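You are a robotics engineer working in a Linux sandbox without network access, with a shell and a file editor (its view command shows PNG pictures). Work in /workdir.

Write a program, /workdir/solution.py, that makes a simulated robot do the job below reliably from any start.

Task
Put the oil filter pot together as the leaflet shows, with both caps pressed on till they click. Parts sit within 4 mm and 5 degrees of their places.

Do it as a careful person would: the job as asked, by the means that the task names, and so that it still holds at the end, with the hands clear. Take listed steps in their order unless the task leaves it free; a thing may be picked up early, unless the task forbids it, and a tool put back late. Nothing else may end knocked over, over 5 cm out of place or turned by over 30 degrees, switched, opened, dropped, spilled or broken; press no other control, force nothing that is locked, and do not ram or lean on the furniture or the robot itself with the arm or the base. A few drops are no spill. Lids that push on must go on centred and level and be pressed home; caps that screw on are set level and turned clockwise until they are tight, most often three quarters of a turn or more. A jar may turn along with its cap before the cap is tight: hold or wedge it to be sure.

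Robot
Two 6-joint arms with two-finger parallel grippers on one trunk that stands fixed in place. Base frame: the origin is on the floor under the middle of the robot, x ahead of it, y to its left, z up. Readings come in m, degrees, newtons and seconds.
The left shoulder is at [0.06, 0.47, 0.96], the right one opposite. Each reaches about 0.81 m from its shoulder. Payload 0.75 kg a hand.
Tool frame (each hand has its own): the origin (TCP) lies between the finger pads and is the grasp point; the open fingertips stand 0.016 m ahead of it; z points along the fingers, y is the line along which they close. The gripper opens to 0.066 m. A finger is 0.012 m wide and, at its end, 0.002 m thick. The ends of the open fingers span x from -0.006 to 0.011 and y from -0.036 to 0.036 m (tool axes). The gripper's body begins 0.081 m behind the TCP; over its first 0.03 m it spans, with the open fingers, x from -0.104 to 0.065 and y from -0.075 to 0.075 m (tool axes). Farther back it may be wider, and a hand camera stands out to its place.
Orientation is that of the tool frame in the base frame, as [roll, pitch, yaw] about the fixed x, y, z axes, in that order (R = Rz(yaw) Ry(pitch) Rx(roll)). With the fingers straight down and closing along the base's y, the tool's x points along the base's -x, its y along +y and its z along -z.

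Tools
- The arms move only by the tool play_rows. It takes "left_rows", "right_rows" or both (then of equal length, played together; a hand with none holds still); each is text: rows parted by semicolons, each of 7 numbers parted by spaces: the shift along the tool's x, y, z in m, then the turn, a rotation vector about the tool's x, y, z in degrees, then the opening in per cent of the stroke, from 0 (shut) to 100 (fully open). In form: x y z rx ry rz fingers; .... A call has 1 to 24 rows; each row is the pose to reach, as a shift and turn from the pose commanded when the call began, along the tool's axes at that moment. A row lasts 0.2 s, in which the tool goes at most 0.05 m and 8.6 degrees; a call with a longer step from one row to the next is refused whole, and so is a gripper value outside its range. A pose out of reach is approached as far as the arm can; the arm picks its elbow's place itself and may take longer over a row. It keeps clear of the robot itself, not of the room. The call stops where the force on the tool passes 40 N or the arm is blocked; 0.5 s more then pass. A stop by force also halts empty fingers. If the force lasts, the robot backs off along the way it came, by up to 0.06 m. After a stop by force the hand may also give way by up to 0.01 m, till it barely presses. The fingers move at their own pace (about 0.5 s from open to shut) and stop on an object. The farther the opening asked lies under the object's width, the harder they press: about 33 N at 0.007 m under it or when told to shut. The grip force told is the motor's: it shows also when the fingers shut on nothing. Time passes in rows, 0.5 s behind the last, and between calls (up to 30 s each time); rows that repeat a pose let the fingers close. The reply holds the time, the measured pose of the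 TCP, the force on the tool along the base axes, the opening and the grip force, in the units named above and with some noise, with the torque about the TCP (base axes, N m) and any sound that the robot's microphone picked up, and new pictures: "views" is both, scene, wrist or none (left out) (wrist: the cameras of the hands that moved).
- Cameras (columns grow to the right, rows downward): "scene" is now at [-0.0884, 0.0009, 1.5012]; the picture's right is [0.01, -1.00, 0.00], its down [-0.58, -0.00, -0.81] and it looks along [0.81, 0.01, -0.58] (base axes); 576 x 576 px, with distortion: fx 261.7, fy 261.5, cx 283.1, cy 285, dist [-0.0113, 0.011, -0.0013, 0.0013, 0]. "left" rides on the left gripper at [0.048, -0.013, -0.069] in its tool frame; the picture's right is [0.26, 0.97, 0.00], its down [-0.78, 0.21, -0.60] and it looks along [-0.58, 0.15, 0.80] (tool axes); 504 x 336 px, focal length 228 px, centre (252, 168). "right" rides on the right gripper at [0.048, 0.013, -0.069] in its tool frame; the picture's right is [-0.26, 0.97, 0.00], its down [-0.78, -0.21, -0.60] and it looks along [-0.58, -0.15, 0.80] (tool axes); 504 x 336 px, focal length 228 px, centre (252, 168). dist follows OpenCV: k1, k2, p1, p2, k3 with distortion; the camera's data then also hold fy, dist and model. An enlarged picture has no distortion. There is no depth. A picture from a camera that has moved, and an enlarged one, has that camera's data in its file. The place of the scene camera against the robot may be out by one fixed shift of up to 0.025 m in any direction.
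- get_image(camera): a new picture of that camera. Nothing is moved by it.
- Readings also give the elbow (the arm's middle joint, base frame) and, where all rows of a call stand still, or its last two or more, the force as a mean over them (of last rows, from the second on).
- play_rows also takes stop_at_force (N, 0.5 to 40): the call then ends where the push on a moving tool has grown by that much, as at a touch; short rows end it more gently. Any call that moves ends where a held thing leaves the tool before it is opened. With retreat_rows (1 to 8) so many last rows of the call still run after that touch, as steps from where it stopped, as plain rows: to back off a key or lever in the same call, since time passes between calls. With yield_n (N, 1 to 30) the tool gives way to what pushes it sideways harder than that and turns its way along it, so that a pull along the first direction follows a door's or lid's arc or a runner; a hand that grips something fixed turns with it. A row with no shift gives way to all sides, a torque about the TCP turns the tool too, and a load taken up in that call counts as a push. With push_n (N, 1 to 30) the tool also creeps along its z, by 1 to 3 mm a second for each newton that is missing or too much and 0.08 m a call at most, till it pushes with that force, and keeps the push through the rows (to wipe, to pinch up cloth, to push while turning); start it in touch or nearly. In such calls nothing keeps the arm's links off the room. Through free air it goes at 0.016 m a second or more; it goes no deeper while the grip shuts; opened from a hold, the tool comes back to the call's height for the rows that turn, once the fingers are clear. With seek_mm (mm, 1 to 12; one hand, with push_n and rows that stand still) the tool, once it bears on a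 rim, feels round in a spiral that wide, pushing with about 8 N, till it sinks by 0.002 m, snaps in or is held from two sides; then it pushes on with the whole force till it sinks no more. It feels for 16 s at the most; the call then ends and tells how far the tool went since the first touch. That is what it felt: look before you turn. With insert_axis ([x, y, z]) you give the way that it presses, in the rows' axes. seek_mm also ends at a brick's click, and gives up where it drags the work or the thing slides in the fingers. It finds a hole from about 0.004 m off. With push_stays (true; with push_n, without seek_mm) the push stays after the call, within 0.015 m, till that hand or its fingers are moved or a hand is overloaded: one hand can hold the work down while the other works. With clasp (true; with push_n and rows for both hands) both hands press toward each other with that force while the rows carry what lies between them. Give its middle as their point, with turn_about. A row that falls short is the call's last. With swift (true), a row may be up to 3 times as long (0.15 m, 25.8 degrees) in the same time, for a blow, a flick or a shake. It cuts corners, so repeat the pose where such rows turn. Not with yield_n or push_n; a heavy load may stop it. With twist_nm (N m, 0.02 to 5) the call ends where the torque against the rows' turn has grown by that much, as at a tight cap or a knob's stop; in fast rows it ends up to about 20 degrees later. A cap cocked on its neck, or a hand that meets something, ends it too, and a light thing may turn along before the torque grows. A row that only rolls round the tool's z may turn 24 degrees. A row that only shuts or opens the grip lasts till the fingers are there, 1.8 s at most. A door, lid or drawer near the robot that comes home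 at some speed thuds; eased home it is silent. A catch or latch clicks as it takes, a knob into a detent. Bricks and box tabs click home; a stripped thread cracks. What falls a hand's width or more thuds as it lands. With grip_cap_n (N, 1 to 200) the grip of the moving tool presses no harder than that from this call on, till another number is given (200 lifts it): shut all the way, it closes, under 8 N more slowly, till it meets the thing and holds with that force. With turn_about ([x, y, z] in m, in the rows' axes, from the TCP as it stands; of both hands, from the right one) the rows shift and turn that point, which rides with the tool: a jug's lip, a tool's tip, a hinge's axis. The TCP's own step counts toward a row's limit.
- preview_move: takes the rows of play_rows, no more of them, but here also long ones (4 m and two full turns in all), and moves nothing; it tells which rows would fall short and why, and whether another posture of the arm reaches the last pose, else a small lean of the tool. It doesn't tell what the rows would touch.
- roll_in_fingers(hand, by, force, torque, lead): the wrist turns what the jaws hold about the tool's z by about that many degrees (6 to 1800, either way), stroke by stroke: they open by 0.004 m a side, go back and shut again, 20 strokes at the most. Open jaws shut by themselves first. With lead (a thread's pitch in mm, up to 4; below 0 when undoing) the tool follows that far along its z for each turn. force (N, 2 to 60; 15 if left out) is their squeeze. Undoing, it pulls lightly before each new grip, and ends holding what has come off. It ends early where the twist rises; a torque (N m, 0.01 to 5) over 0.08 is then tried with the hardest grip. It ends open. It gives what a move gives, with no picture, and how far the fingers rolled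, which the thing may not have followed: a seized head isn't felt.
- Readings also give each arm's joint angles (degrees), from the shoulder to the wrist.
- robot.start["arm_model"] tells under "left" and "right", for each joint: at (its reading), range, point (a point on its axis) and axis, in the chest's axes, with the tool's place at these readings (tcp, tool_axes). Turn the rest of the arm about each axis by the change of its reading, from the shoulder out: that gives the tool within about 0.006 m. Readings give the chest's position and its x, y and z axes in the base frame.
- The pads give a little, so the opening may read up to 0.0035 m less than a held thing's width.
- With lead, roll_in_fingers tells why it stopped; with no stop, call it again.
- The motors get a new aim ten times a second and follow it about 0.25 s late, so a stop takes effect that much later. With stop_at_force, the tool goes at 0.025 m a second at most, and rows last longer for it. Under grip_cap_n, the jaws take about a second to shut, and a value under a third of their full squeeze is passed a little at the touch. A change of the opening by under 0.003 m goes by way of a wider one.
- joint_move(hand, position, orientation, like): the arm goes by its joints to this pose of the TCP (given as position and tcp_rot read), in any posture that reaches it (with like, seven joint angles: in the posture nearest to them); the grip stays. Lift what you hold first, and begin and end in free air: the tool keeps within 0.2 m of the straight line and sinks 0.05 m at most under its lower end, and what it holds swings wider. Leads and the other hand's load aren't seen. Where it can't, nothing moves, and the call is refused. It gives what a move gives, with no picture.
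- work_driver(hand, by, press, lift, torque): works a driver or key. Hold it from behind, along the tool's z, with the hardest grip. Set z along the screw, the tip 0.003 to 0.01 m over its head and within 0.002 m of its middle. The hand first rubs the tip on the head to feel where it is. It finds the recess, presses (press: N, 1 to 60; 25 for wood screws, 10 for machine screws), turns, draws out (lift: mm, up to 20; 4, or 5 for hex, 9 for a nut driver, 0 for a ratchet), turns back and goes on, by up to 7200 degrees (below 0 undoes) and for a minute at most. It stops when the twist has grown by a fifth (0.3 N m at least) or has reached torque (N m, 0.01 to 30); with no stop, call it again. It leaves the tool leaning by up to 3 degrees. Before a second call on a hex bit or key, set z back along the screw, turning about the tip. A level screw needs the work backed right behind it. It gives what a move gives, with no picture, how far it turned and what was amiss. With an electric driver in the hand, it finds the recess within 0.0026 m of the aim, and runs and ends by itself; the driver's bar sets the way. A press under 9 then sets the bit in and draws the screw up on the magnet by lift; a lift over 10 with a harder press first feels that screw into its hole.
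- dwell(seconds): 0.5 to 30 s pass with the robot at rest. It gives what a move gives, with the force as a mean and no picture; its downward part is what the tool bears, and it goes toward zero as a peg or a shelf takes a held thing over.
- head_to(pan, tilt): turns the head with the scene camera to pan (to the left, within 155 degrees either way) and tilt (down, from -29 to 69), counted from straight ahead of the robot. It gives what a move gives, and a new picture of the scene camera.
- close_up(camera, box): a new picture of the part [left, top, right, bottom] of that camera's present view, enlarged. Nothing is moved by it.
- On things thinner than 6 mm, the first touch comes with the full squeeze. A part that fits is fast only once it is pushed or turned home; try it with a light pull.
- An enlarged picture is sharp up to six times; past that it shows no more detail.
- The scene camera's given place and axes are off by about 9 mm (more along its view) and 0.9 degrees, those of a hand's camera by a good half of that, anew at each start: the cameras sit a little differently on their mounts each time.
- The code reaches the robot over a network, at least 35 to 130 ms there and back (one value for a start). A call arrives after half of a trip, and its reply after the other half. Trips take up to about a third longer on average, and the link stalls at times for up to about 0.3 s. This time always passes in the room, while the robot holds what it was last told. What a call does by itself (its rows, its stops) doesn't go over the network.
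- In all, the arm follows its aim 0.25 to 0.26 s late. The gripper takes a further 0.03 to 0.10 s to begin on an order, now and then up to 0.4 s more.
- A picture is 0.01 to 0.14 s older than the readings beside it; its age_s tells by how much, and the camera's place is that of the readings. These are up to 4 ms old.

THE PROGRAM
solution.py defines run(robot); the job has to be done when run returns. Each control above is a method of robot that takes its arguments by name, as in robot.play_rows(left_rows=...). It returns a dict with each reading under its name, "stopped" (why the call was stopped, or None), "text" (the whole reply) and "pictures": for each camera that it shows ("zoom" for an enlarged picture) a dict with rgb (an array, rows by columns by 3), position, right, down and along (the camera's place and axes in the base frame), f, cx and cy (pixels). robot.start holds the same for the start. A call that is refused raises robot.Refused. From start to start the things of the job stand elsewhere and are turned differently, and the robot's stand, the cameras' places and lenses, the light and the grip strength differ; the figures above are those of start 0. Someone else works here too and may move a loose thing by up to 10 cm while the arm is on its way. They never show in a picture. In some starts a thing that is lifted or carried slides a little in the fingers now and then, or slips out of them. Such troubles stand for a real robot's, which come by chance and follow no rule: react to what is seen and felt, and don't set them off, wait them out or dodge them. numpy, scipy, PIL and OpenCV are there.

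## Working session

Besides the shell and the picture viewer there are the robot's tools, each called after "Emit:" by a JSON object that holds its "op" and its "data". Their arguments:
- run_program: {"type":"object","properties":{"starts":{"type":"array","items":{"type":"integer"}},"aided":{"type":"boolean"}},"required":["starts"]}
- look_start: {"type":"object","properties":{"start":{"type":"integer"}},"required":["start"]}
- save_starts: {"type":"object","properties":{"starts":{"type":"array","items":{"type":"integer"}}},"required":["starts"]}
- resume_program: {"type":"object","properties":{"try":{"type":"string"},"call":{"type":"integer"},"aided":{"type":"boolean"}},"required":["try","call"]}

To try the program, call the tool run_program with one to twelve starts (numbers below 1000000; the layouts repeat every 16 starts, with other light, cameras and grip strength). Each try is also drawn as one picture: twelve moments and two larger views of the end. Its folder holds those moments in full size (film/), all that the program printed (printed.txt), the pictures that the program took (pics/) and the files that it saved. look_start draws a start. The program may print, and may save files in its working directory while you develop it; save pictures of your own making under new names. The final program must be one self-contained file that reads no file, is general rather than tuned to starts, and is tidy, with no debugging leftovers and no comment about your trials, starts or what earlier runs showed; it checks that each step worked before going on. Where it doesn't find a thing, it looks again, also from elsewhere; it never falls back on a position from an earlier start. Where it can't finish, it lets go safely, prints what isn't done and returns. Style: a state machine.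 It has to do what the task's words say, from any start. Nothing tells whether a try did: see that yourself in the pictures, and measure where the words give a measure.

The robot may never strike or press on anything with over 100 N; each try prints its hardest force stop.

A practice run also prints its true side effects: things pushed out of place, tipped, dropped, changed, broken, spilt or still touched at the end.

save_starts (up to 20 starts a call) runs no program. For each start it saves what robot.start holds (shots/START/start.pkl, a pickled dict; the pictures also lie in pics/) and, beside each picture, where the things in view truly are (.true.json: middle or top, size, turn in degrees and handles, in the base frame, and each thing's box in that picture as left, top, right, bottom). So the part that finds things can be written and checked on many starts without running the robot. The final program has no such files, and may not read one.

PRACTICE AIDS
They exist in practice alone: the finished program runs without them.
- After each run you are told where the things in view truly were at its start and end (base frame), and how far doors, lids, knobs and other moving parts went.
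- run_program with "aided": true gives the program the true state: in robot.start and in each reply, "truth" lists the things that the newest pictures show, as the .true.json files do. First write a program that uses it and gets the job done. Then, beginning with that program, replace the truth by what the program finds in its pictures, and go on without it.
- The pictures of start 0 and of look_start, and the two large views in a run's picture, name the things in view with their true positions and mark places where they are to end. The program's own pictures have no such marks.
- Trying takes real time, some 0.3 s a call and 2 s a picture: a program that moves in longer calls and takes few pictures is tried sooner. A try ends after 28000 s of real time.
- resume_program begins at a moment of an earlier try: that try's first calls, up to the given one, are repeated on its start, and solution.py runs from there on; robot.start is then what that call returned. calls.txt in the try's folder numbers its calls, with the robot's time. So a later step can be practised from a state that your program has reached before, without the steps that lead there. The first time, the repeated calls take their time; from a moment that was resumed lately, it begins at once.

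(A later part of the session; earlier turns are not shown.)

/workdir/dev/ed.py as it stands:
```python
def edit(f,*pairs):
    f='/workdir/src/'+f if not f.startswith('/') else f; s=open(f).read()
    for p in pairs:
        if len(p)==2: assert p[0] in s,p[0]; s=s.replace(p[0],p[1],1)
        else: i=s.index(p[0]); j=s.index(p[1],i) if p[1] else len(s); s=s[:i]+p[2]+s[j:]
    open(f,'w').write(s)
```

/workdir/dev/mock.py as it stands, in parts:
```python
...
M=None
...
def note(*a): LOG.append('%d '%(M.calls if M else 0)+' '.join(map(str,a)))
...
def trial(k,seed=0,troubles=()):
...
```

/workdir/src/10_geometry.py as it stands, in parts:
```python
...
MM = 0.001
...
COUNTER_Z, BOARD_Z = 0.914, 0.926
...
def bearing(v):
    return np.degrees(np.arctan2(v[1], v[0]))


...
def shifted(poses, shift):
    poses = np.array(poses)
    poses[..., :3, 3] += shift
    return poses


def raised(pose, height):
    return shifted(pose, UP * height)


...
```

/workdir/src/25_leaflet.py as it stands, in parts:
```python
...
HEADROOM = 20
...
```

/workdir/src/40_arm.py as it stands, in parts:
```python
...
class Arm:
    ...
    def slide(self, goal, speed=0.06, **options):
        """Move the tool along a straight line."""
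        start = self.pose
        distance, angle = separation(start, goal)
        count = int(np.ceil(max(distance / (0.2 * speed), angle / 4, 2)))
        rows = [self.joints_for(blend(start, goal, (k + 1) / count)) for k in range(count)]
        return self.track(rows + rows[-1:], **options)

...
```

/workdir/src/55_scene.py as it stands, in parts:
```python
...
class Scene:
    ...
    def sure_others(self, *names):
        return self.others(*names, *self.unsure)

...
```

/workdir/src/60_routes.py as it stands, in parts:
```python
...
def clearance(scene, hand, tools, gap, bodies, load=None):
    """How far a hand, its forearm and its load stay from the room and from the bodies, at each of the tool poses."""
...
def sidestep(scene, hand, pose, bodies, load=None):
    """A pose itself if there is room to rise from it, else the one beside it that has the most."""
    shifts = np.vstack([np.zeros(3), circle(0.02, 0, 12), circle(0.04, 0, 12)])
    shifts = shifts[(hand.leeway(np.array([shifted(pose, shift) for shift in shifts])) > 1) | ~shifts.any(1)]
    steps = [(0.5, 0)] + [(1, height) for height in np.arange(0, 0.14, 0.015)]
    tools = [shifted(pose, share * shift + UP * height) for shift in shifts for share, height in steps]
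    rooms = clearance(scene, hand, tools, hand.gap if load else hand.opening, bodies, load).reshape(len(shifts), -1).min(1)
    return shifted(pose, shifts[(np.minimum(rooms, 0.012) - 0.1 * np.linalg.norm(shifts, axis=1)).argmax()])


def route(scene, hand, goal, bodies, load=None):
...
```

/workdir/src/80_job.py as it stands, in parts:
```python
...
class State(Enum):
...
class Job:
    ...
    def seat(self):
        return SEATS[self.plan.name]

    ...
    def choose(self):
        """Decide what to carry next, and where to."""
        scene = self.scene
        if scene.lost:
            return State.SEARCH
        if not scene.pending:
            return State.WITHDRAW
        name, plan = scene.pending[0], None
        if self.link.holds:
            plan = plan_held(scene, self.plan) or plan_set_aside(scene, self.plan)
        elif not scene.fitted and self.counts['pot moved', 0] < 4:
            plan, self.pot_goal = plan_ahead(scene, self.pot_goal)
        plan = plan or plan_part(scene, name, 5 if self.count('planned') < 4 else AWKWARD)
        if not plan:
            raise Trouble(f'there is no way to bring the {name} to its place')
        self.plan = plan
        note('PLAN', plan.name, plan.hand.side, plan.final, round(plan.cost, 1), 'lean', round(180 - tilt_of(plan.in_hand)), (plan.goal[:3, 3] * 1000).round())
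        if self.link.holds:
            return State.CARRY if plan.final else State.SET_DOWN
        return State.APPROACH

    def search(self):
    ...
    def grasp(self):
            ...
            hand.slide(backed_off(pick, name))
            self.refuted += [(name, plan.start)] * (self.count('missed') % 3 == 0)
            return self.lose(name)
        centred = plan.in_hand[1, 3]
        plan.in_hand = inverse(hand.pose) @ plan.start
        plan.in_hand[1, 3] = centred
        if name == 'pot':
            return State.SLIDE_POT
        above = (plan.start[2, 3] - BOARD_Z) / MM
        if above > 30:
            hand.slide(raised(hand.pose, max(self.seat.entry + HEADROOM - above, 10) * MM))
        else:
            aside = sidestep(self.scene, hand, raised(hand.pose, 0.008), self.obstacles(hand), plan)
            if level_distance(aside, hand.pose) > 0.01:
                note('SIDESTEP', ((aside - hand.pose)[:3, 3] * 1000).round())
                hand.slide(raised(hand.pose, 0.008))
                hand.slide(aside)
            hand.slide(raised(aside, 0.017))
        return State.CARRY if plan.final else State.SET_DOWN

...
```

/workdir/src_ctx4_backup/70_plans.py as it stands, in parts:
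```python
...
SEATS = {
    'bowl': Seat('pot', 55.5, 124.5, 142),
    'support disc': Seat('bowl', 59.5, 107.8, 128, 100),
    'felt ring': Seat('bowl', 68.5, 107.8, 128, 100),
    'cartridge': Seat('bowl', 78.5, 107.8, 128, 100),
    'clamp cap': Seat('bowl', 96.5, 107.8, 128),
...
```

```bash
cd /workdir/dev && grep -n -B8 -A4 "MOCK touch" /tmp/mock3_0.txt | cut -c1-140 | head -40; grep -c SIDESTEP /tmp/mock*_0.txt | tr '\n' ' '; grep -h " go .* -[0-9]" /tmp/mock*_0.txt | awk '{print $NF}' | sort -n | uniq -c | tr '\n' ';'
```

```text
140-80 == CHOOSE 7
141-80 PLAN strainer left True 3.9 lean 40 [ 460.  120. 1040.]
142-80 == APPROACH 7
143-80 go left 2 -8
144-81 closely left strainer [-0.7 -1.   0.2  0.   0. ]
145-81 == GRASP 8
146-85 down False [0.  0.1 2.6] 0.012400000000000001 True
147-85 SIDESTEP [35. 20.  8.]
148:87    MOCK touch -5.4 GRASP
149:87    MOCK touch -7.4 GRASP
150:87    MOCK touch -7.5 GRASP
151:87    MOCK touch -7.3 GRASP
152:88    MOCK touch -7.1 GRASP
153:88    MOCK touch -4.7 GRASP
154:88    MOCK touch -3.7 GRASP
155-88 == CARRY 9
156-88 go left 2 -12
157-89 face right 0.46 0.85
158-89 go right 1 21
/tmp/mock0_0.txt:5 /tmp/mock10_0.txt:2 /tmp/mock11_0.txt:2 /tmp/mock12_0.txt:2 /tmp/mock13_0.txt:1 /tmp/mock14_0.txt:1 /tmp/mock15_0.txt:2 /tmp/mock1_0.txt:0 /tmp/mock2_0.txt:3 /tmp/mock3_0.txt:1 /tmp/mock4_0.txt:3 /tmp/mock5_0.txt:1 /tmp/mock6_0.txt:3 /tmp/mock7_0.txt:0 /tmp/mock8_0.txt:1 /tmp/mock9_0.txt:3       1 -19;      1 -15;      1 -13;      3 -12;      1 -10;      3 -8;      1 -7;      1 -6;      3 -5;      4 -4;      1 -3;      3 -2;     10 -1;
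```

```bash
cd /workdir/dev && export OMP_NUM_THREADS=1 OPENBLAS_NUM_THREADS=1; python3 - <<'E'
from ed import edit
edit('80_job.py',("        above = (plan.start[2, 3] - BOARD_Z) / MM\n","        return State.CARRY if plan.final else State.SET_DOWN\n\n    def slide_pot",
"""        above = (plan.start[2, 3] - BOARD_Z) / MM
        low, high = (raised(hand.pose, rise * MM) for rise in (8, max(self.seat.entry + HEADROOM - above, 25) if above > 30 else 25))
        rooms = clearance(self.scene, hand, [low, high], hand.gap, self.scene.sure_others(name), plan)
        note('lift', (rooms * 1000).round())
        hand.slide(low if above < 30 and rooms[1] < min(rooms[0], 0.003) else high)
"""))
edit('60_routes.py',
("""    rooms = clearance(scene, hand, tools, hand.gap if load else hand.opening, bodies, load).reshape(len(shifts), -1).min(1)
    return shifted(pose, shifts[(np.minimum(rooms, 0.012) - 0.1 * np.linalg.norm(shifts, axis=1)).argmax()])
""","""    rooms = clearance(scene, hand, tools, hand.gap if load else hand.opening, bodies, load).reshape(len(shifts), -1)
    merits = np.minimum(rooms.min(1), 0.012) + np.minimum(rooms[:, :2].min(1), 0.008) - 0.1 * np.linalg.norm(shifts, axis=1)
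    return shifted(pose, shifts[merits.argmax()])
"""))
E
./mk.sh; (timeout 560 python3 mock.py 3 0:1 2:1 4:2 6:1 8:2 10:1 > /tmp/m0.txt 2>&1 & timeout 560 python3 mock.py 1:2 3:1 5:2 7:1 9:1 11:2 15:1 > /tmp/m1.txt 2>&1; wait); cat /tmp/m0.txt /tmp/m1.txt | cut -c1-300;  grep -h " go .* -[0-9]" /tmp/mock*_[12].txt /tmp/mock3_0.txt | awk '{print $NF}' | sort -n | uniq -c | tr '\n' ';'; grep -h " lift " /tmp/mock*_[12].txt | awk '{print $NF}' | sort -n | uniq -c | tr '\n' ';'
```

```text
3 0 {} OK sim 301s calls 147 pics 58 cpu 11 worst 2.2 ('CARRY', 'strainer', 89) searches 0
0 1 {'bowl': 'move', 'clamp cap': 'slip', 'strainer': 'move'} FAIL Trouble: there is no way to bring the clamp cap to its place.
Not done: clamp cap, strainer, lid, spout cap not in place.
 sim 264s calls 127 pics 46 cpu 58 worst 2.0 ('RELEASE', 'cartridge', 111) searches 3
2 1 {'clamp cap': 'slide', 'felt ring': 'move', 'support disc': 'move'} OK sim 296s calls 146 pics 71 cpu 14 worst 0.0 ('RELEASE', 'clamp cap', 86) searches 2
4 2 {'cartridge': 'slip', 'clamp cap': 'slip', 'spout cap': 'move', 'pot': 'move2', 'after': 3} OK sim 450s calls 224 pics 84 cpu 45 worst -6.3 ('CARRY', 'cartridge', 101) searches 5
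6 1 {'lid': 'move', 'spout cap': 'slide', 'cartridge': 'slip'} OK sim 311s calls 158 pics 67 cpu 11 worst 1.7 ('CARRY', 'strainer', 100) searches 2
8 2 {'strainer': 'move', 'lid': 'move', 'spout cap': 'slip', 'pot': 'move2', 'after': 6} OK sim 350s calls 168 pics 79 cpu 20 worst 3.3 ('RELEASE', 'clamp cap', 92) searches 5
10 1 {'strainer': 'slide', 'cartridge': 'slide', 'lid': 'slip'} OK sim 345s calls 180 pics 71 cpu 41 worst 2.4 ('GRASP', 'spout cap', 165) searches 2
1 2 {'support disc': 'slip', 'spout cap': 'slide', 'lid': 'slip', 'pot': 'move2', 'after': 6} OK sim 354s calls 177 pics 78 cpu 18 worst 3.7 ('PRESS', 'spout cap', 170) searches 4
3 1 {'bowl': 'move', 'felt ring': 'slip', 'cartridge': 'slide'} OK sim 335s calls 163 pics 66 cpu 12 worst 1.2 ('CARRY', 'strainer', 102) searches 2
5 2 {'lid': 'slide', 'clamp cap': 'slide', 'cartridge': 'move', 'pot': 'move2', 'after': 0} OK sim 344s calls 169 pics 80 cpu 16 worst 2.0 ('RELEASE', 'support disc', 64) searches 3
7 1 {'bowl': 'slip', 'spout cap': 'move', 'clamp cap': 'slide'} OK sim 347s calls 167 pics 73 cpu 19 worst 3.5 ('INSERT', 'spout cap', 158) searches 3
9 1 {'lid': 'slide', 'cartridge': 'move', 'felt ring': 'move'} OK sim 381s calls 179 pics 76 cpu 27 worst 3.0 ('GRASP', 'support disc', 48) searches 3
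11 2 {'bowl': 'move', 'spout cap': 'slide', 'cartridge': 'slip', 'pot': 'move2', 'after': 4} OK sim 360s calls 174 pics 78 cpu 11 worst -0.9 ('CARRY', 'clamp cap', 93) searches 3
15 1 {'support disc': 'slip', 'cartridge': 'slip', 'clamp cap': 'slide'} OK sim 398s calls 200 pics 70 cpu 36 worst -1.0 ('CARRY', 'clamp cap', 124) searches 3
      3 -25;      1 -20;      1 -19;      2 -12;      1 -11;      3 -10;      2 -9;      2 -8;      3 -7;      3 -6;      4 -5;      4 -4;      3 -3;      2 -2;     16 -1;      1 4.];      1 5.];      1 6.];      1 7.];      3 8.];      1 10.];      2 11.];      2 12.];      3 13.];      5 14.];      2 15.];      3 16.];      7 17.];      6 18.];      2 19.];      2 20.];      5 21.];      4 22.];      2 23.];      4 26.];      2 27.];     12 28.];     51 29.];      5 30.];
```

```bash
cd /workdir/dev && export OMP_NUM_THREADS=1 OPENBLAS_NUM_THREADS=1; grep "PLAN\|MOCK\|DROP" /tmp/mock0_1.txt | tail -12 | cut -c1-120; cat > mock2.py <<'E'
from mock import *
import mock
for a in sys.argv[2:]:
    k,_,seed=a.partition(':'); trial(int(k),int(seed),{n:sys.argv[1] for n in SEATS}); sys.stdout.flush()
    if mock.M.seated!=list(SEATS): print('     ',{n:(p[:2,3]*1000).round().tolist() for n,p in mock.M.T.items() if n not in mock.M.seated},bearing(mock.M.T['pot'][:,0]),mock.M.board[:2,3])
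E
(timeout 570 python3 mock2.py move 0:11 2:11 4:11 6:11 8:11 10:11 12:11 14:11 > /tmp/m0.txt 2>&1 & timeout 570 python3 mock2.py move 1:11 3:11 5:11 7:11 9:11 11:11 13:11 15:11 > /tmp/m1.txt 2>&1; wait); cat /tmp/m0.txt /tmp/m1.txt | sed "s/{'bowl': 'move.*'move'}//" | cut -c1-300
```

```text
23 PLAN cartridge left False 15.7 lean 50 [ 435. -110.  926.]
37 PLAN pot left False 5.9 lean 40 [457. 222. 926.]
50 PLAN bowl left True 1.2 lean 0 [457. 222. 982.]
51    MOCK moved bowl [-39. -13.   0.]
52 PLAN bowl left True 1.2 lean 0 [457. 222. 982.]
67 PLAN support disc left True 5.1 lean 20 [ 457.  223. 1027.]
82 PLAN felt ring left True 7.1 lean 30 [ 457.  222. 1027.]
98 PLAN cartridge left True 8.5 lean 35 [ 458.  222. 1027.]
113 PLAN clamp cap left True 5.9 lean 30 [ 457.  222. 1024.]
122    MOCK fell clamp cap 94
122    MOCK moved clamp cap [-15.   5.  12.]
122 DROPPED clamp cap [ 600.  111. 1008.] left the tool ['']
0 11  OK sim 370s calls 181 pics 98 cpu 46 worst 2.0 ('RELEASE', 'felt ring', 84) searches 9
2 11  OK sim 348s calls 162 pics 96 cpu 20 worst 3.2 ('RELEASE', 'support disc', 43) searches 8
4 11  OK sim 460s calls 216 pics 97 cpu 60 worst 1.5 ('INSERT', 'clamp cap', 130) searches 9
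6 11  OK sim 387s calls 184 pics 94 cpu 20 worst 3.0 ('RELEASE', 'support disc', 43) searches 8
8 11  OK sim 334s calls 161 pics 94 cpu 31 worst 3.0 ('GRASP', 'spout cap', 147) searches 9
10 11  OK sim 360s calls 174 pics 94 cpu 46 worst 2.0 ('INSERT', 'clamp cap', 114) searches 9
12 11  OK sim 350s calls 162 pics 97 cpu 20 worst 3.5 ('PRESS', 'spout cap', 157) searches 8
14 11  OK sim 351s calls 169 pics 96 cpu 25 worst 2.6 ('RELEASE', 'felt ring', 70) searches 9
1 11  OK sim 353s calls 170 pics 95 cpu 23 worst 4.1 ('INSERT', 'spout cap', 161) searches 9
3 11  OK sim 355s calls 167 pics 93 cpu 19 worst 4.1 ('PRESS', 'spout cap', 160) searches 8
5 11  OK sim 345s calls 165 pics 96 cpu 21 worst 3.6 ('RELEASE', 'support disc', 53) searches 9
7 11  OK sim 360s calls 169 pics 95 cpu 24 worst 3.7 ('RELEASE', 'cartridge', 84) searches 9
9 11  OK sim 456s calls 203 pics 103 cpu 39 worst 2.5 ('APPROACH', 'felt ring', 60) searches 9
11 11  OK sim 407s calls 195 pics 97 cpu 19 worst 2.7 ('RELEASE', 'cartridge', 79) searches 8
13 11  FAIL Trouble: there is no way to bring the clamp cap to its place.
Not done: clamp cap, strainer, lid, spout cap not in place.
 sim 168s calls 79 pics 48 cpu 31 worst 3.2 ('GRASP', 'support disc', 37) searches 4
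      {'pot': [489.0, 130.0], 'clamp cap': [665.0, 134.0], 'strainer': [545.0, -98.0], 'lid': [500.0, -286.0], 'spout cap': [587.0, 296.0]} -55.99999999999999 [0.545 0.12 ]
15 11  OK sim 395s calls 187 pics 99 cpu 45 worst 0.5 ('APPROACH', 'clamp cap', 103) searches 9
```

```bash
cd /workdir/dev; grep "PLAN\|MOCK\|DROP\|votes" /tmp/mock13_11.txt | cut -c1-120; grep "PLAN\|MOCK\|DROP" /tmp/mock13_0.txt | cut -c1-120;
```

```text
12 votes support disc 4 1.24
12 votes felt ring 5 1.57
12 votes cartridge 5 1.22
12 votes clamp cap 9 0.4
12 votes spout cap 5 1.43
12 PLAN bowl left True 3.2 lean 20 [488. 129. 982.]
13    MOCK moved bowl [  2. -43.   0.]
14 PLAN bowl left True 3.2 lean 20 [488. 129. 982.]
28 PLAN support disc left True 4.3 lean 15 [ 490.  130. 1022.]
29    MOCK moved support disc [ 42. -36.   0.]
30 PLAN support disc left True 4.4 lean 15 [ 490.  130. 1022.]
46 PLAN felt ring left True 3.9 lean 15 [ 490.  130. 1022.]
47    MOCK moved felt ring [-65.  67.   0.]
48 PLAN felt ring left True 4.1 lean 15 [ 490.  130. 1022.]
62 PLAN cartridge left True 4.1 lean 15 [ 490.  130. 1020.]
63    MOCK moved cartridge [-55.  68.   0.]
64 PLAN cartridge left True 4.1 lean 15 [ 490.  130. 1020.]
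12 PLAN support disc left False 4.9 lean 0 [565. 460. 926.]
23 PLAN cartridge left False 5.0 lean 5 [605. 520. 926.]
36 PLAN spout cap left False 7.9 lean 10 [485. 440. 926.]
48 PLAN pot left False 0.4 lean 10 [507. 305. 926.]
62 PLAN bowl left True 0.4 lean 5 [506. 304. 980.]
76 PLAN support disc left True 3.4 lean 5 [ 507.  304. 1011.]
92 PLAN felt ring left True 5.7 lean 25 [ 507.  304. 1023.]
108 PLAN cartridge left True 2.9 lean 5 [ 506.  304. 1009.]
122 PLAN clamp cap left False 14.8 lean 45 [485. 160. 926.]
135 PLAN clamp cap left True 1.5 lean 0 [ 507.  303. 1022.]
153 PLAN strainer right False 4.7 lean 30 [505.   0. 926.]
165 PLAN strainer left True 2.2 lean 30 [ 507.  304. 1039.]
180 PLAN lid right False 5.8 lean 40 [505.  40. 926.]
191 PLAN lid left True 1.8 lean 25 [ 506.  304. 1048.]
210 PLAN spout cap left True 6.8 lean 45 [ 567.  217. 1027.]
```

```bash
cd /workdir; wc -l src/*.py; cat src/70_plans.py
```

```text
   147 src/10_geometry.py
   200 src/20_shapes.py
    39 src/25_leaflet.py
   201 src/30_vision.py
   209 src/40_arm.py
    60 src/45_hand.py
   179 src/50_finding.py
   269 src/55_scene.py
   125 src/60_routes.py
   333 src/70_plans.py
   564 src/80_job.py
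  2326 total


# ---------------------------------------------------------------- how each part is taken and carried

@dataclass(frozen=True)
class Handling:
    """In mm: the width that is gripped and the opening for it, the heights on the part that the fingertips may have,
    the top of the gripped face, how far back the hand waits, and how far from the part's axis it grips."""
    width: float
    opening: float
    tips: tuple
    top: float
    back_off: float = 45
    offsets: tuple = (0,)


HANDLING = {
    'pot': Handling(3.3, 30, (98,), 124.5, 60, (-63.9, 63.9)),
    'bowl': Handling(12, 30, (28, 34), 46, 65),
    'support disc': Handling(54, 66, (1.2,), 9),
    'felt ring': Handling(54, 66, (1.2,), 10),
    'cartridge': Handling(53.5, 66, (3,), 18),
    'clamp cap': Handling(34, 52, (3,), 14),
    'strainer': Handling(13.4, 34, (10, 15), 30, 55),
    'lid': Handling(29.4, 50, (36,), 51),
    'spout cap': Handling(23, 43, (4,), 18),
}
TURNS = np.array([frame(rotation=about_z(angle)) for angle in range(0, 360, 10)])
# Ways of working are compared by their cost in lean, reach and room. One that costs more than this is awkward.
AWKWARD = 9


@dataclass
class Option:
    """A hand with the tool's pose on a part, what one end of a carry costs with these, and the part's pose there."""
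    cost: float
    hand: Hand
    grip: np.ndarray
    pose: np.ndarray


@dataclass
class Plan:
    """A part to be carried: by which hand, with which pose in it, from and to which pose, and whether to its seat."""
    name: str
    hand: Hand
    in_hand: np.ndarray
    start: np.ndarray
    goal: np.ndarray
    final: bool
    cost: float

    @classmethod
    def of(cls, name, pick, goal, final, cost):
        return cls(name, pick.hand, inverse(pick.grip), pick.pose, goal, final, cost)

    @property
    def part(self):
        """The part's pose while it is held."""
        return self.hand.pose @ self.in_hand

    @property
    def hold(self):
        return Option(0, self.hand, inverse(self.in_hand), self.part)

    def swivels(self):
        """Poses that the held part may have if it has turned between the fingers."""
        pinch = frame((PINCH_X, 0, TIP_Z / 2))
        return [self.hand.pose @ pinch @ frame(rotation=about_y(angle)) @ inverse(pinch) @ self.in_hand for angle in span(36, 12)]

    def tool_for(self, pose):
        return pose @ inverse(self.in_hand)


def cheapest(choices):
    return min((choice for choice in choices if choice and choice.cost < np.inf), key=lambda c: c.cost, default=None)


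@lru_cache(maxsize=None)
def grips(name):
    """The tool's poses in a part's frame, each to be turned about its axis, with what their lean costs."""
    handling, found = HANDLING[name], []
    for lean, tip, offset in product(range(-30, 56, 5), handling.tips, handling.offsets):
        rotation, angle = tool_rotation(0, lean), np.radians(lean)
        lead = np.clip((handling.top - tip) / 2 * np.tan(angle), -5, 5)
        on_part = np.array([0, offset, tip + (5 - abs(lead)) * abs(np.sin(angle))]) * MM
        found.append((frame(on_part - rotation @ (PINCH_X + lead * MM, 0, TIP_Z), rotation),
                      ((lean - 2) / 22) ** 2 + (tip - handling.tips[0]) / 4))
    return sorted(found, key=lambda option: option[1])


def backed_off(tools, name, share=1.0):
    return shifted(tools, unit(UP - tools[..., :3, 2]) * HANDLING[name].back_off * MM * share)


def strain(scene, hand, name, stages, bodies):
    """What each of some short ways of the tool costs in reach and in room; infinite where it can't be done.

    stages holds the tool poses of all the ways, first at their lower ends and last at their upper ones.
    """
    leeways = np.minimum(hand.leeway(stages[0]), hand.leeway(stages[-1]))
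    costs = np.where(leeways > -1, np.interp(leeways, (-1, 2, 14), (12, 2.6, 0)), np.inf)
    for index, tools in enumerate(stages):
        able = costs < np.inf
        if able.any():
            rooms = clearance(scene, hand, tools[able], HANDLING[name].opening * MM, bodies)
            cramped = np.interp(rooms / MM, (0, 3, 10 + 4 * index), (9, 1.4 - 0.25 * index, 0))
            costs[able] += np.where(rooms > 0, cramped, np.inf)
    return costs


def pick_costs(scene, hand, name, tools):
    return strain(scene, hand, name, [backed_off(tools, name, share) for share in (0, 0.45, 1)], scene.others())


def easiest_pick(scene, hand, name, grip):
    poses = scene.poses[name] @ TURNS
    costs = pick_costs(scene, hand, name, poses @ grip)
    return Option(costs.min(), hand, grip, poses[costs.argmin()])


def easiest_fit(scene, hand, name, grip):
    """The easiest way to bring a part to its seat with this grip. A ring is let go as low as the fingers have room."""
    seat, pot = SEATS[name], scene.poses['pot']
    earlier = list(SEATS)[:list(SEATS).index(name)]
    bodies = scene.others(*earlier, name) + [(SHAPES[other], seat_pose(pot, other)) for other in earlier if other in LARGE]
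    height = seat.home
    if seat.release:
        heights = np.r_[np.arange(seat.home + 3, seat.release, 3), seat.release]
        skin = apply(grip, hand_shape(round(STROKE / MM)).skin)
        rooms = [SHAPES['bowl'].distance(skin + UP * (h - SEATS['bowl'].home) * MM).min() for h in heights]
        height = next((h for h, room in zip(heights, rooms) if room > 3.5 * MM), seat.release)
    poses = seat_pose(pot, name, height) @ TURNS
    stages = [raised(poses @ grip, share * (seat.entry + HEADROOM - height) * MM) for share in (0, 0.45, 1)]
    costs = strain(scene, hand, name, stages, bodies)
    return Option(costs.min() + (height - seat.home) / 25, hand, grip, poses[costs.argmin()])


def options(easiest, scene, name):
    """The ways to pick a part, or to fit it, with their lean counted in; the easiest first."""
    found = []
    for (grip, leaning), hand in product(grips(name), scene.hands):
        found.append(easiest(scene, hand, name, grip))
        found[-1].cost += leaning
    return sorted((option for option in found if option.cost < np.inf), key=lambda option: option.cost)


def onward(scene, name, ways, share=1.0):
    """Which of these ways is the easiest when it also has to reach the part where it lies: the sum, the way, the pick."""
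    best = np.inf, None, None
    for way in ways:
        if way.cost >= best[0]:
            break
        pick = easiest_pick(scene, way.hand, name, way.grip)
        if way.cost + share * pick.cost < best[0]:
            best = way.cost + share * pick.cost, way, pick
    return best


def pot_way(scene, pose):
    """The poses through which the pot slides to this one."""
    return [blend(scene.poses['pot'], pose, share) for share in np.linspace(0, 1, 7)]


def free_spots(name, scene, pot=None):
    """The places on the board where a part would stand free, also of the pot's way to a pose, and the room round each."""
    radius = SHAPES[name].radius
    spots = apply(scene.board, lattice(span(BOARD_HALF[0] - 0.6 * radius - 0.02, 0.02), span(0.42, 0.02), [0]))
    bodies = scene.others(name) + [(SHAPES['pot'], pose) for pose in ([] if pot is None else pot_way(scene, pot))]
    skins = np.vstack([apply(pose, shape.skin) for shape, pose in bodies])
    rooms = np.linalg.norm(spots[:, None, :2] - skins[:, :2], axis=2).min(1) - radius
    return spots[rooms > 0.012], rooms[rooms > 0.012]


def plan_direct(scene, name):
    """The easiest way to bring a part to its seat in one go."""
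    best = None
    for (grip, leaning), hand in product(grips(name), scene.hands):
        if best and leaning + 1.5 > best.cost:
            break
        fit = easiest_fit(scene, hand, name, grip)
        if fit.cost < np.inf:
            pick = easiest_pick(scene, hand, name, grip)
            best = cheapest([best, Plan.of(name, pick, fit.pose, True, pick.cost + fit.cost + leaning)])
    return best


def plan_relay(scene, later, name, picks):
    """The easiest way to put a part by, on a spot from which it can go to its seat once the scene is as it is later."""
    fits, best = options(easiest_fit, later, name) if picks else [], None
    if not fits:
        return None
    spots, rooms = free_spots(name, scene, later.poses['pot'])
    reach = np.max([np.linalg.norm((spots - way.hand.shoulder)[:, :2], axis=1) for way in (picks[0], fits[0])], 0)
    merits = np.minimum(rooms, 0.06) - 2 * np.maximum(reach - 0.52, 0) - 0.1 * np.linalg.norm(spots - scene.place(name), axis=1)
    for spot in (frame(spots[k]) for k in peaks(spots, merits, 8, 0.03)):
        if best and best.cost < picks[0].cost + fits[0].cost + 1.5:
            break
        second = onward(later.supposing(name, spot), name, fits)[0]
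        if second + picks[0].cost < (best.cost if best else np.inf):
            first, pick, down = onward(scene.supposing(name, spot), name, picks, 0.5)
            best = cheapest([best, pick and Plan.of(name, pick, down.pose, False, first + second)])
    return best


def plan_part(scene, name, content=AWKWARD):
    """The easiest way to bring a part to its seat; unless that is easy enough, to a spot from which it goes better."""
    direct = plan_direct(scene, name)
    if direct and direct.cost < content:
        return direct
    relay = plan_relay(scene, scene, name, options(easiest_pick, scene, name))
    return relay if relay and (not direct or relay.cost + 2.5 < direct.cost) else direct


def plan_held(scene, plan):
    """Where the part that a hand holds can go with the grip that it has."""
    fit = easiest_fit(scene, plan.hand, plan.name, plan.hold.grip)
    if fit.cost < np.inf:
        return Plan.of(plan.name, plan.hold, fit.pose, True, fit.cost)
    return plan_relay(scene, scene, plan.name, [plan.hold])


def plan_set_aside(scene, plan):
    """The nearest free spot for the part that a hand holds; failing that, the one that it came from."""
    spots = free_spots(plan.name, scene)[0]
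    for spot in spots[np.argsort(np.linalg.norm(spots - plan.start[:3, 3], axis=1))][:40]:
        down = easiest_pick(scene.supposing(plan.name, frame(spot)), plan.hand, plan.name, plan.hold.grip)
        if down.cost < AWKWARD:
            return Plan.of(plan.name, plan.hold, down.pose, False, down.cost)
    return Plan.of(plan.name, plan.hold, plan.start, False, AWKWARD)


# -- the pot is slid to where the arms can reach into it and get at every part

def at_its_turn(scene, name):
    """The scene as it will be when this part is next."""
    scene = scene.supposing('pot', scene.poses['pot'])
    for earlier in scene.pending[:scene.pending.index(name)]:
        scene.fit(earlier)
    return scene


def plan_pot(scene, pose):
    """The easiest way to slide the empty pot to another pose."""
    best, later = None, scene.supposing('pot', pose)
    for (grip, leaning), hand in product(grips('pot'), scene.hands):
        if best and leaning > best.cost:
            break
        costs = sum(pick_costs(then, hand, 'pot', then.poses['pot'] @ TURNS @ grip) for then in (scene, later)) + leaning
        grip = TURNS[costs.argmin()] @ grip
        best = cheapest([best, Plan('pot', hand, inverse(grip), scene.poses['pot'], pose, False, costs.min())])
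    return best


def in_the_way(scene, pose):
    """The loose parts that the pot would come too near on its way to this pose, or that it would overhang there."""
    backs = np.array([inverse(on_way) for on_way in pot_way(scene, pose)])
    rooms = {name: SHAPES['pot'].distance(apply_each(backs @ scene.poses[name], SHAPES[name].skin)).min(1)
             for name in scene.pending}
    above = {name: SHAPES['pot'].distance(apply(backs[-1] @ raised(scene.poses[name], 0.05), SHAPES[name].skin)).min()
             for name in scene.pending}
    return [name for name, room in rooms.items() if room.min() < min(0.014, room[0] - 0.002) or above[name] < 0.008]


def pot_places(scene, boxed_in):
    """Poses for the pot on the board, the most promising first. Parts that are hard to pick must not lie behind it."""
    pot = scene.poses['pot']
    hands = sorted(scene.hands, key=lambda hand: np.linalg.norm(hand.shoulder - scene.place('bowl')))
    along = apply(inverse(scene.board), pot[:3, 3])[1]
    spots = apply(scene.board, lattice(span(0.038, 0.038), along + span(0.25, 0.025), [0]))

    def hides(pose, name):
        away = min((scene.place(name)[:2] - hand.shoulder[:2] for hand in hands), key=np.linalg.norm)
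        stretch = max(np.linalg.norm(away) - 0.55, 0)
        return np.linalg.norm(scene.place(name)[:2] - 0.4 * stretch * unit(away) - pose[:2, 3]) < 0.11 + 0.25 * stretch

    def bother(pose):
        filling, covering = (np.linalg.norm((pose[:3, 3] - hand.shoulder)[:2]) for hand in hands)
        distance, angle = separation(pose, pot)
        return 35 * max(filling - 0.54, 0) + 12 * np.clip(covering - 0.63, 0, 0.08) + 4 * distance + angle / 60 \
            + 1.5 * len(in_the_way(scene, pose)) + sum(hides(pose, name) * (1 + 9 * (name in boxed_in)) for name in SMALL)

    return sorted((frame(spot, about_z(bearing(pot[:, 0]) + yaw)) for spot in spots for yaw in span(25, 25)), key=bother)


def rehearse(scene, pose, names, picks, limit=AWKWARD):
    """What fitting the parts would cost with the pot at a pose, and the relays that must come before it goes there.

    picks holds the ways to pick each part now, or is None if the pot stays. A part that can't be fitted is put first
    in names.
    """
    total, relays, blocking = 0, [], in_the_way(scene, pose) if picks else []
    for name in list(names):
        later = at_its_turn(scene.supposing('pot', pose), name)
        plan = None if name in blocking else plan_part(later, name)
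        if picks and not (plan and plan.cost < AWKWARD):
            relay = plan_relay(scene, later, name, picks[name])
            plan = cheapest([plan, relay])
            relays += [relay] * (plan is relay)
        if not plan or plan.cost > (limit if plan.final else limit + 7):
            names.insert(0, names.pop(names.index(name)))
            return np.inf, []
        total += plan.cost + 2 * (not plan.final)
    return total, relays


def plan_clearing(scene, names, places):
    """A move of the pot to one of these places, after which one of these parts is easy to pick."""
    for pose, name in product(places, names):
        picks = [] if in_the_way(scene, pose) else options(easiest_pick, scene.supposing('pot', pose), name)
        move = plan_pot(scene, pose) if picks and picks[0].cost < AWKWARD else None
        if move and move.cost < AWKWARD:
            return move
    return None


def plan_ahead(scene, intended):
    """What has to be moved next, before the bowl goes in, so that every part can be fitted; and where the pot is to
    stand in the end. A pose that was intended for it before is kept if it will do. Gives no plan if none helps."""
    names, courses, pot = scene.pending, [], scene.poses['pot']
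    arrived = intended is not None and level_distance(pot, intended) < 0.02
    if rehearse(scene, pot, names, None, AWKWARD + 5 * arrived)[0] < np.inf:
        return None, intended
    picks = {name: options(easiest_pick, scene, name) for name in names}
    boxed_in = [name for name in names if not picks[name] or picks[name][0].cost > AWKWARD]
    places = pot_places(scene, boxed_in)[:40]
    for pose in [intended] * (intended is not None and not arrived) + places:
        cost, relays = rehearse(scene, pose, names, picks)
        move = plan_pot(scene, pose) if cost < np.inf else None
        courses += [(cost + move.cost, [*relays, move][0], pose)] if move else []
        if len(courses) == (1 if pose is intended else 3):
            break
    return min(courses, key=lambda course: course[0])[1:] if courses else (plan_clearing(scene, boxed_in, places), None)
```

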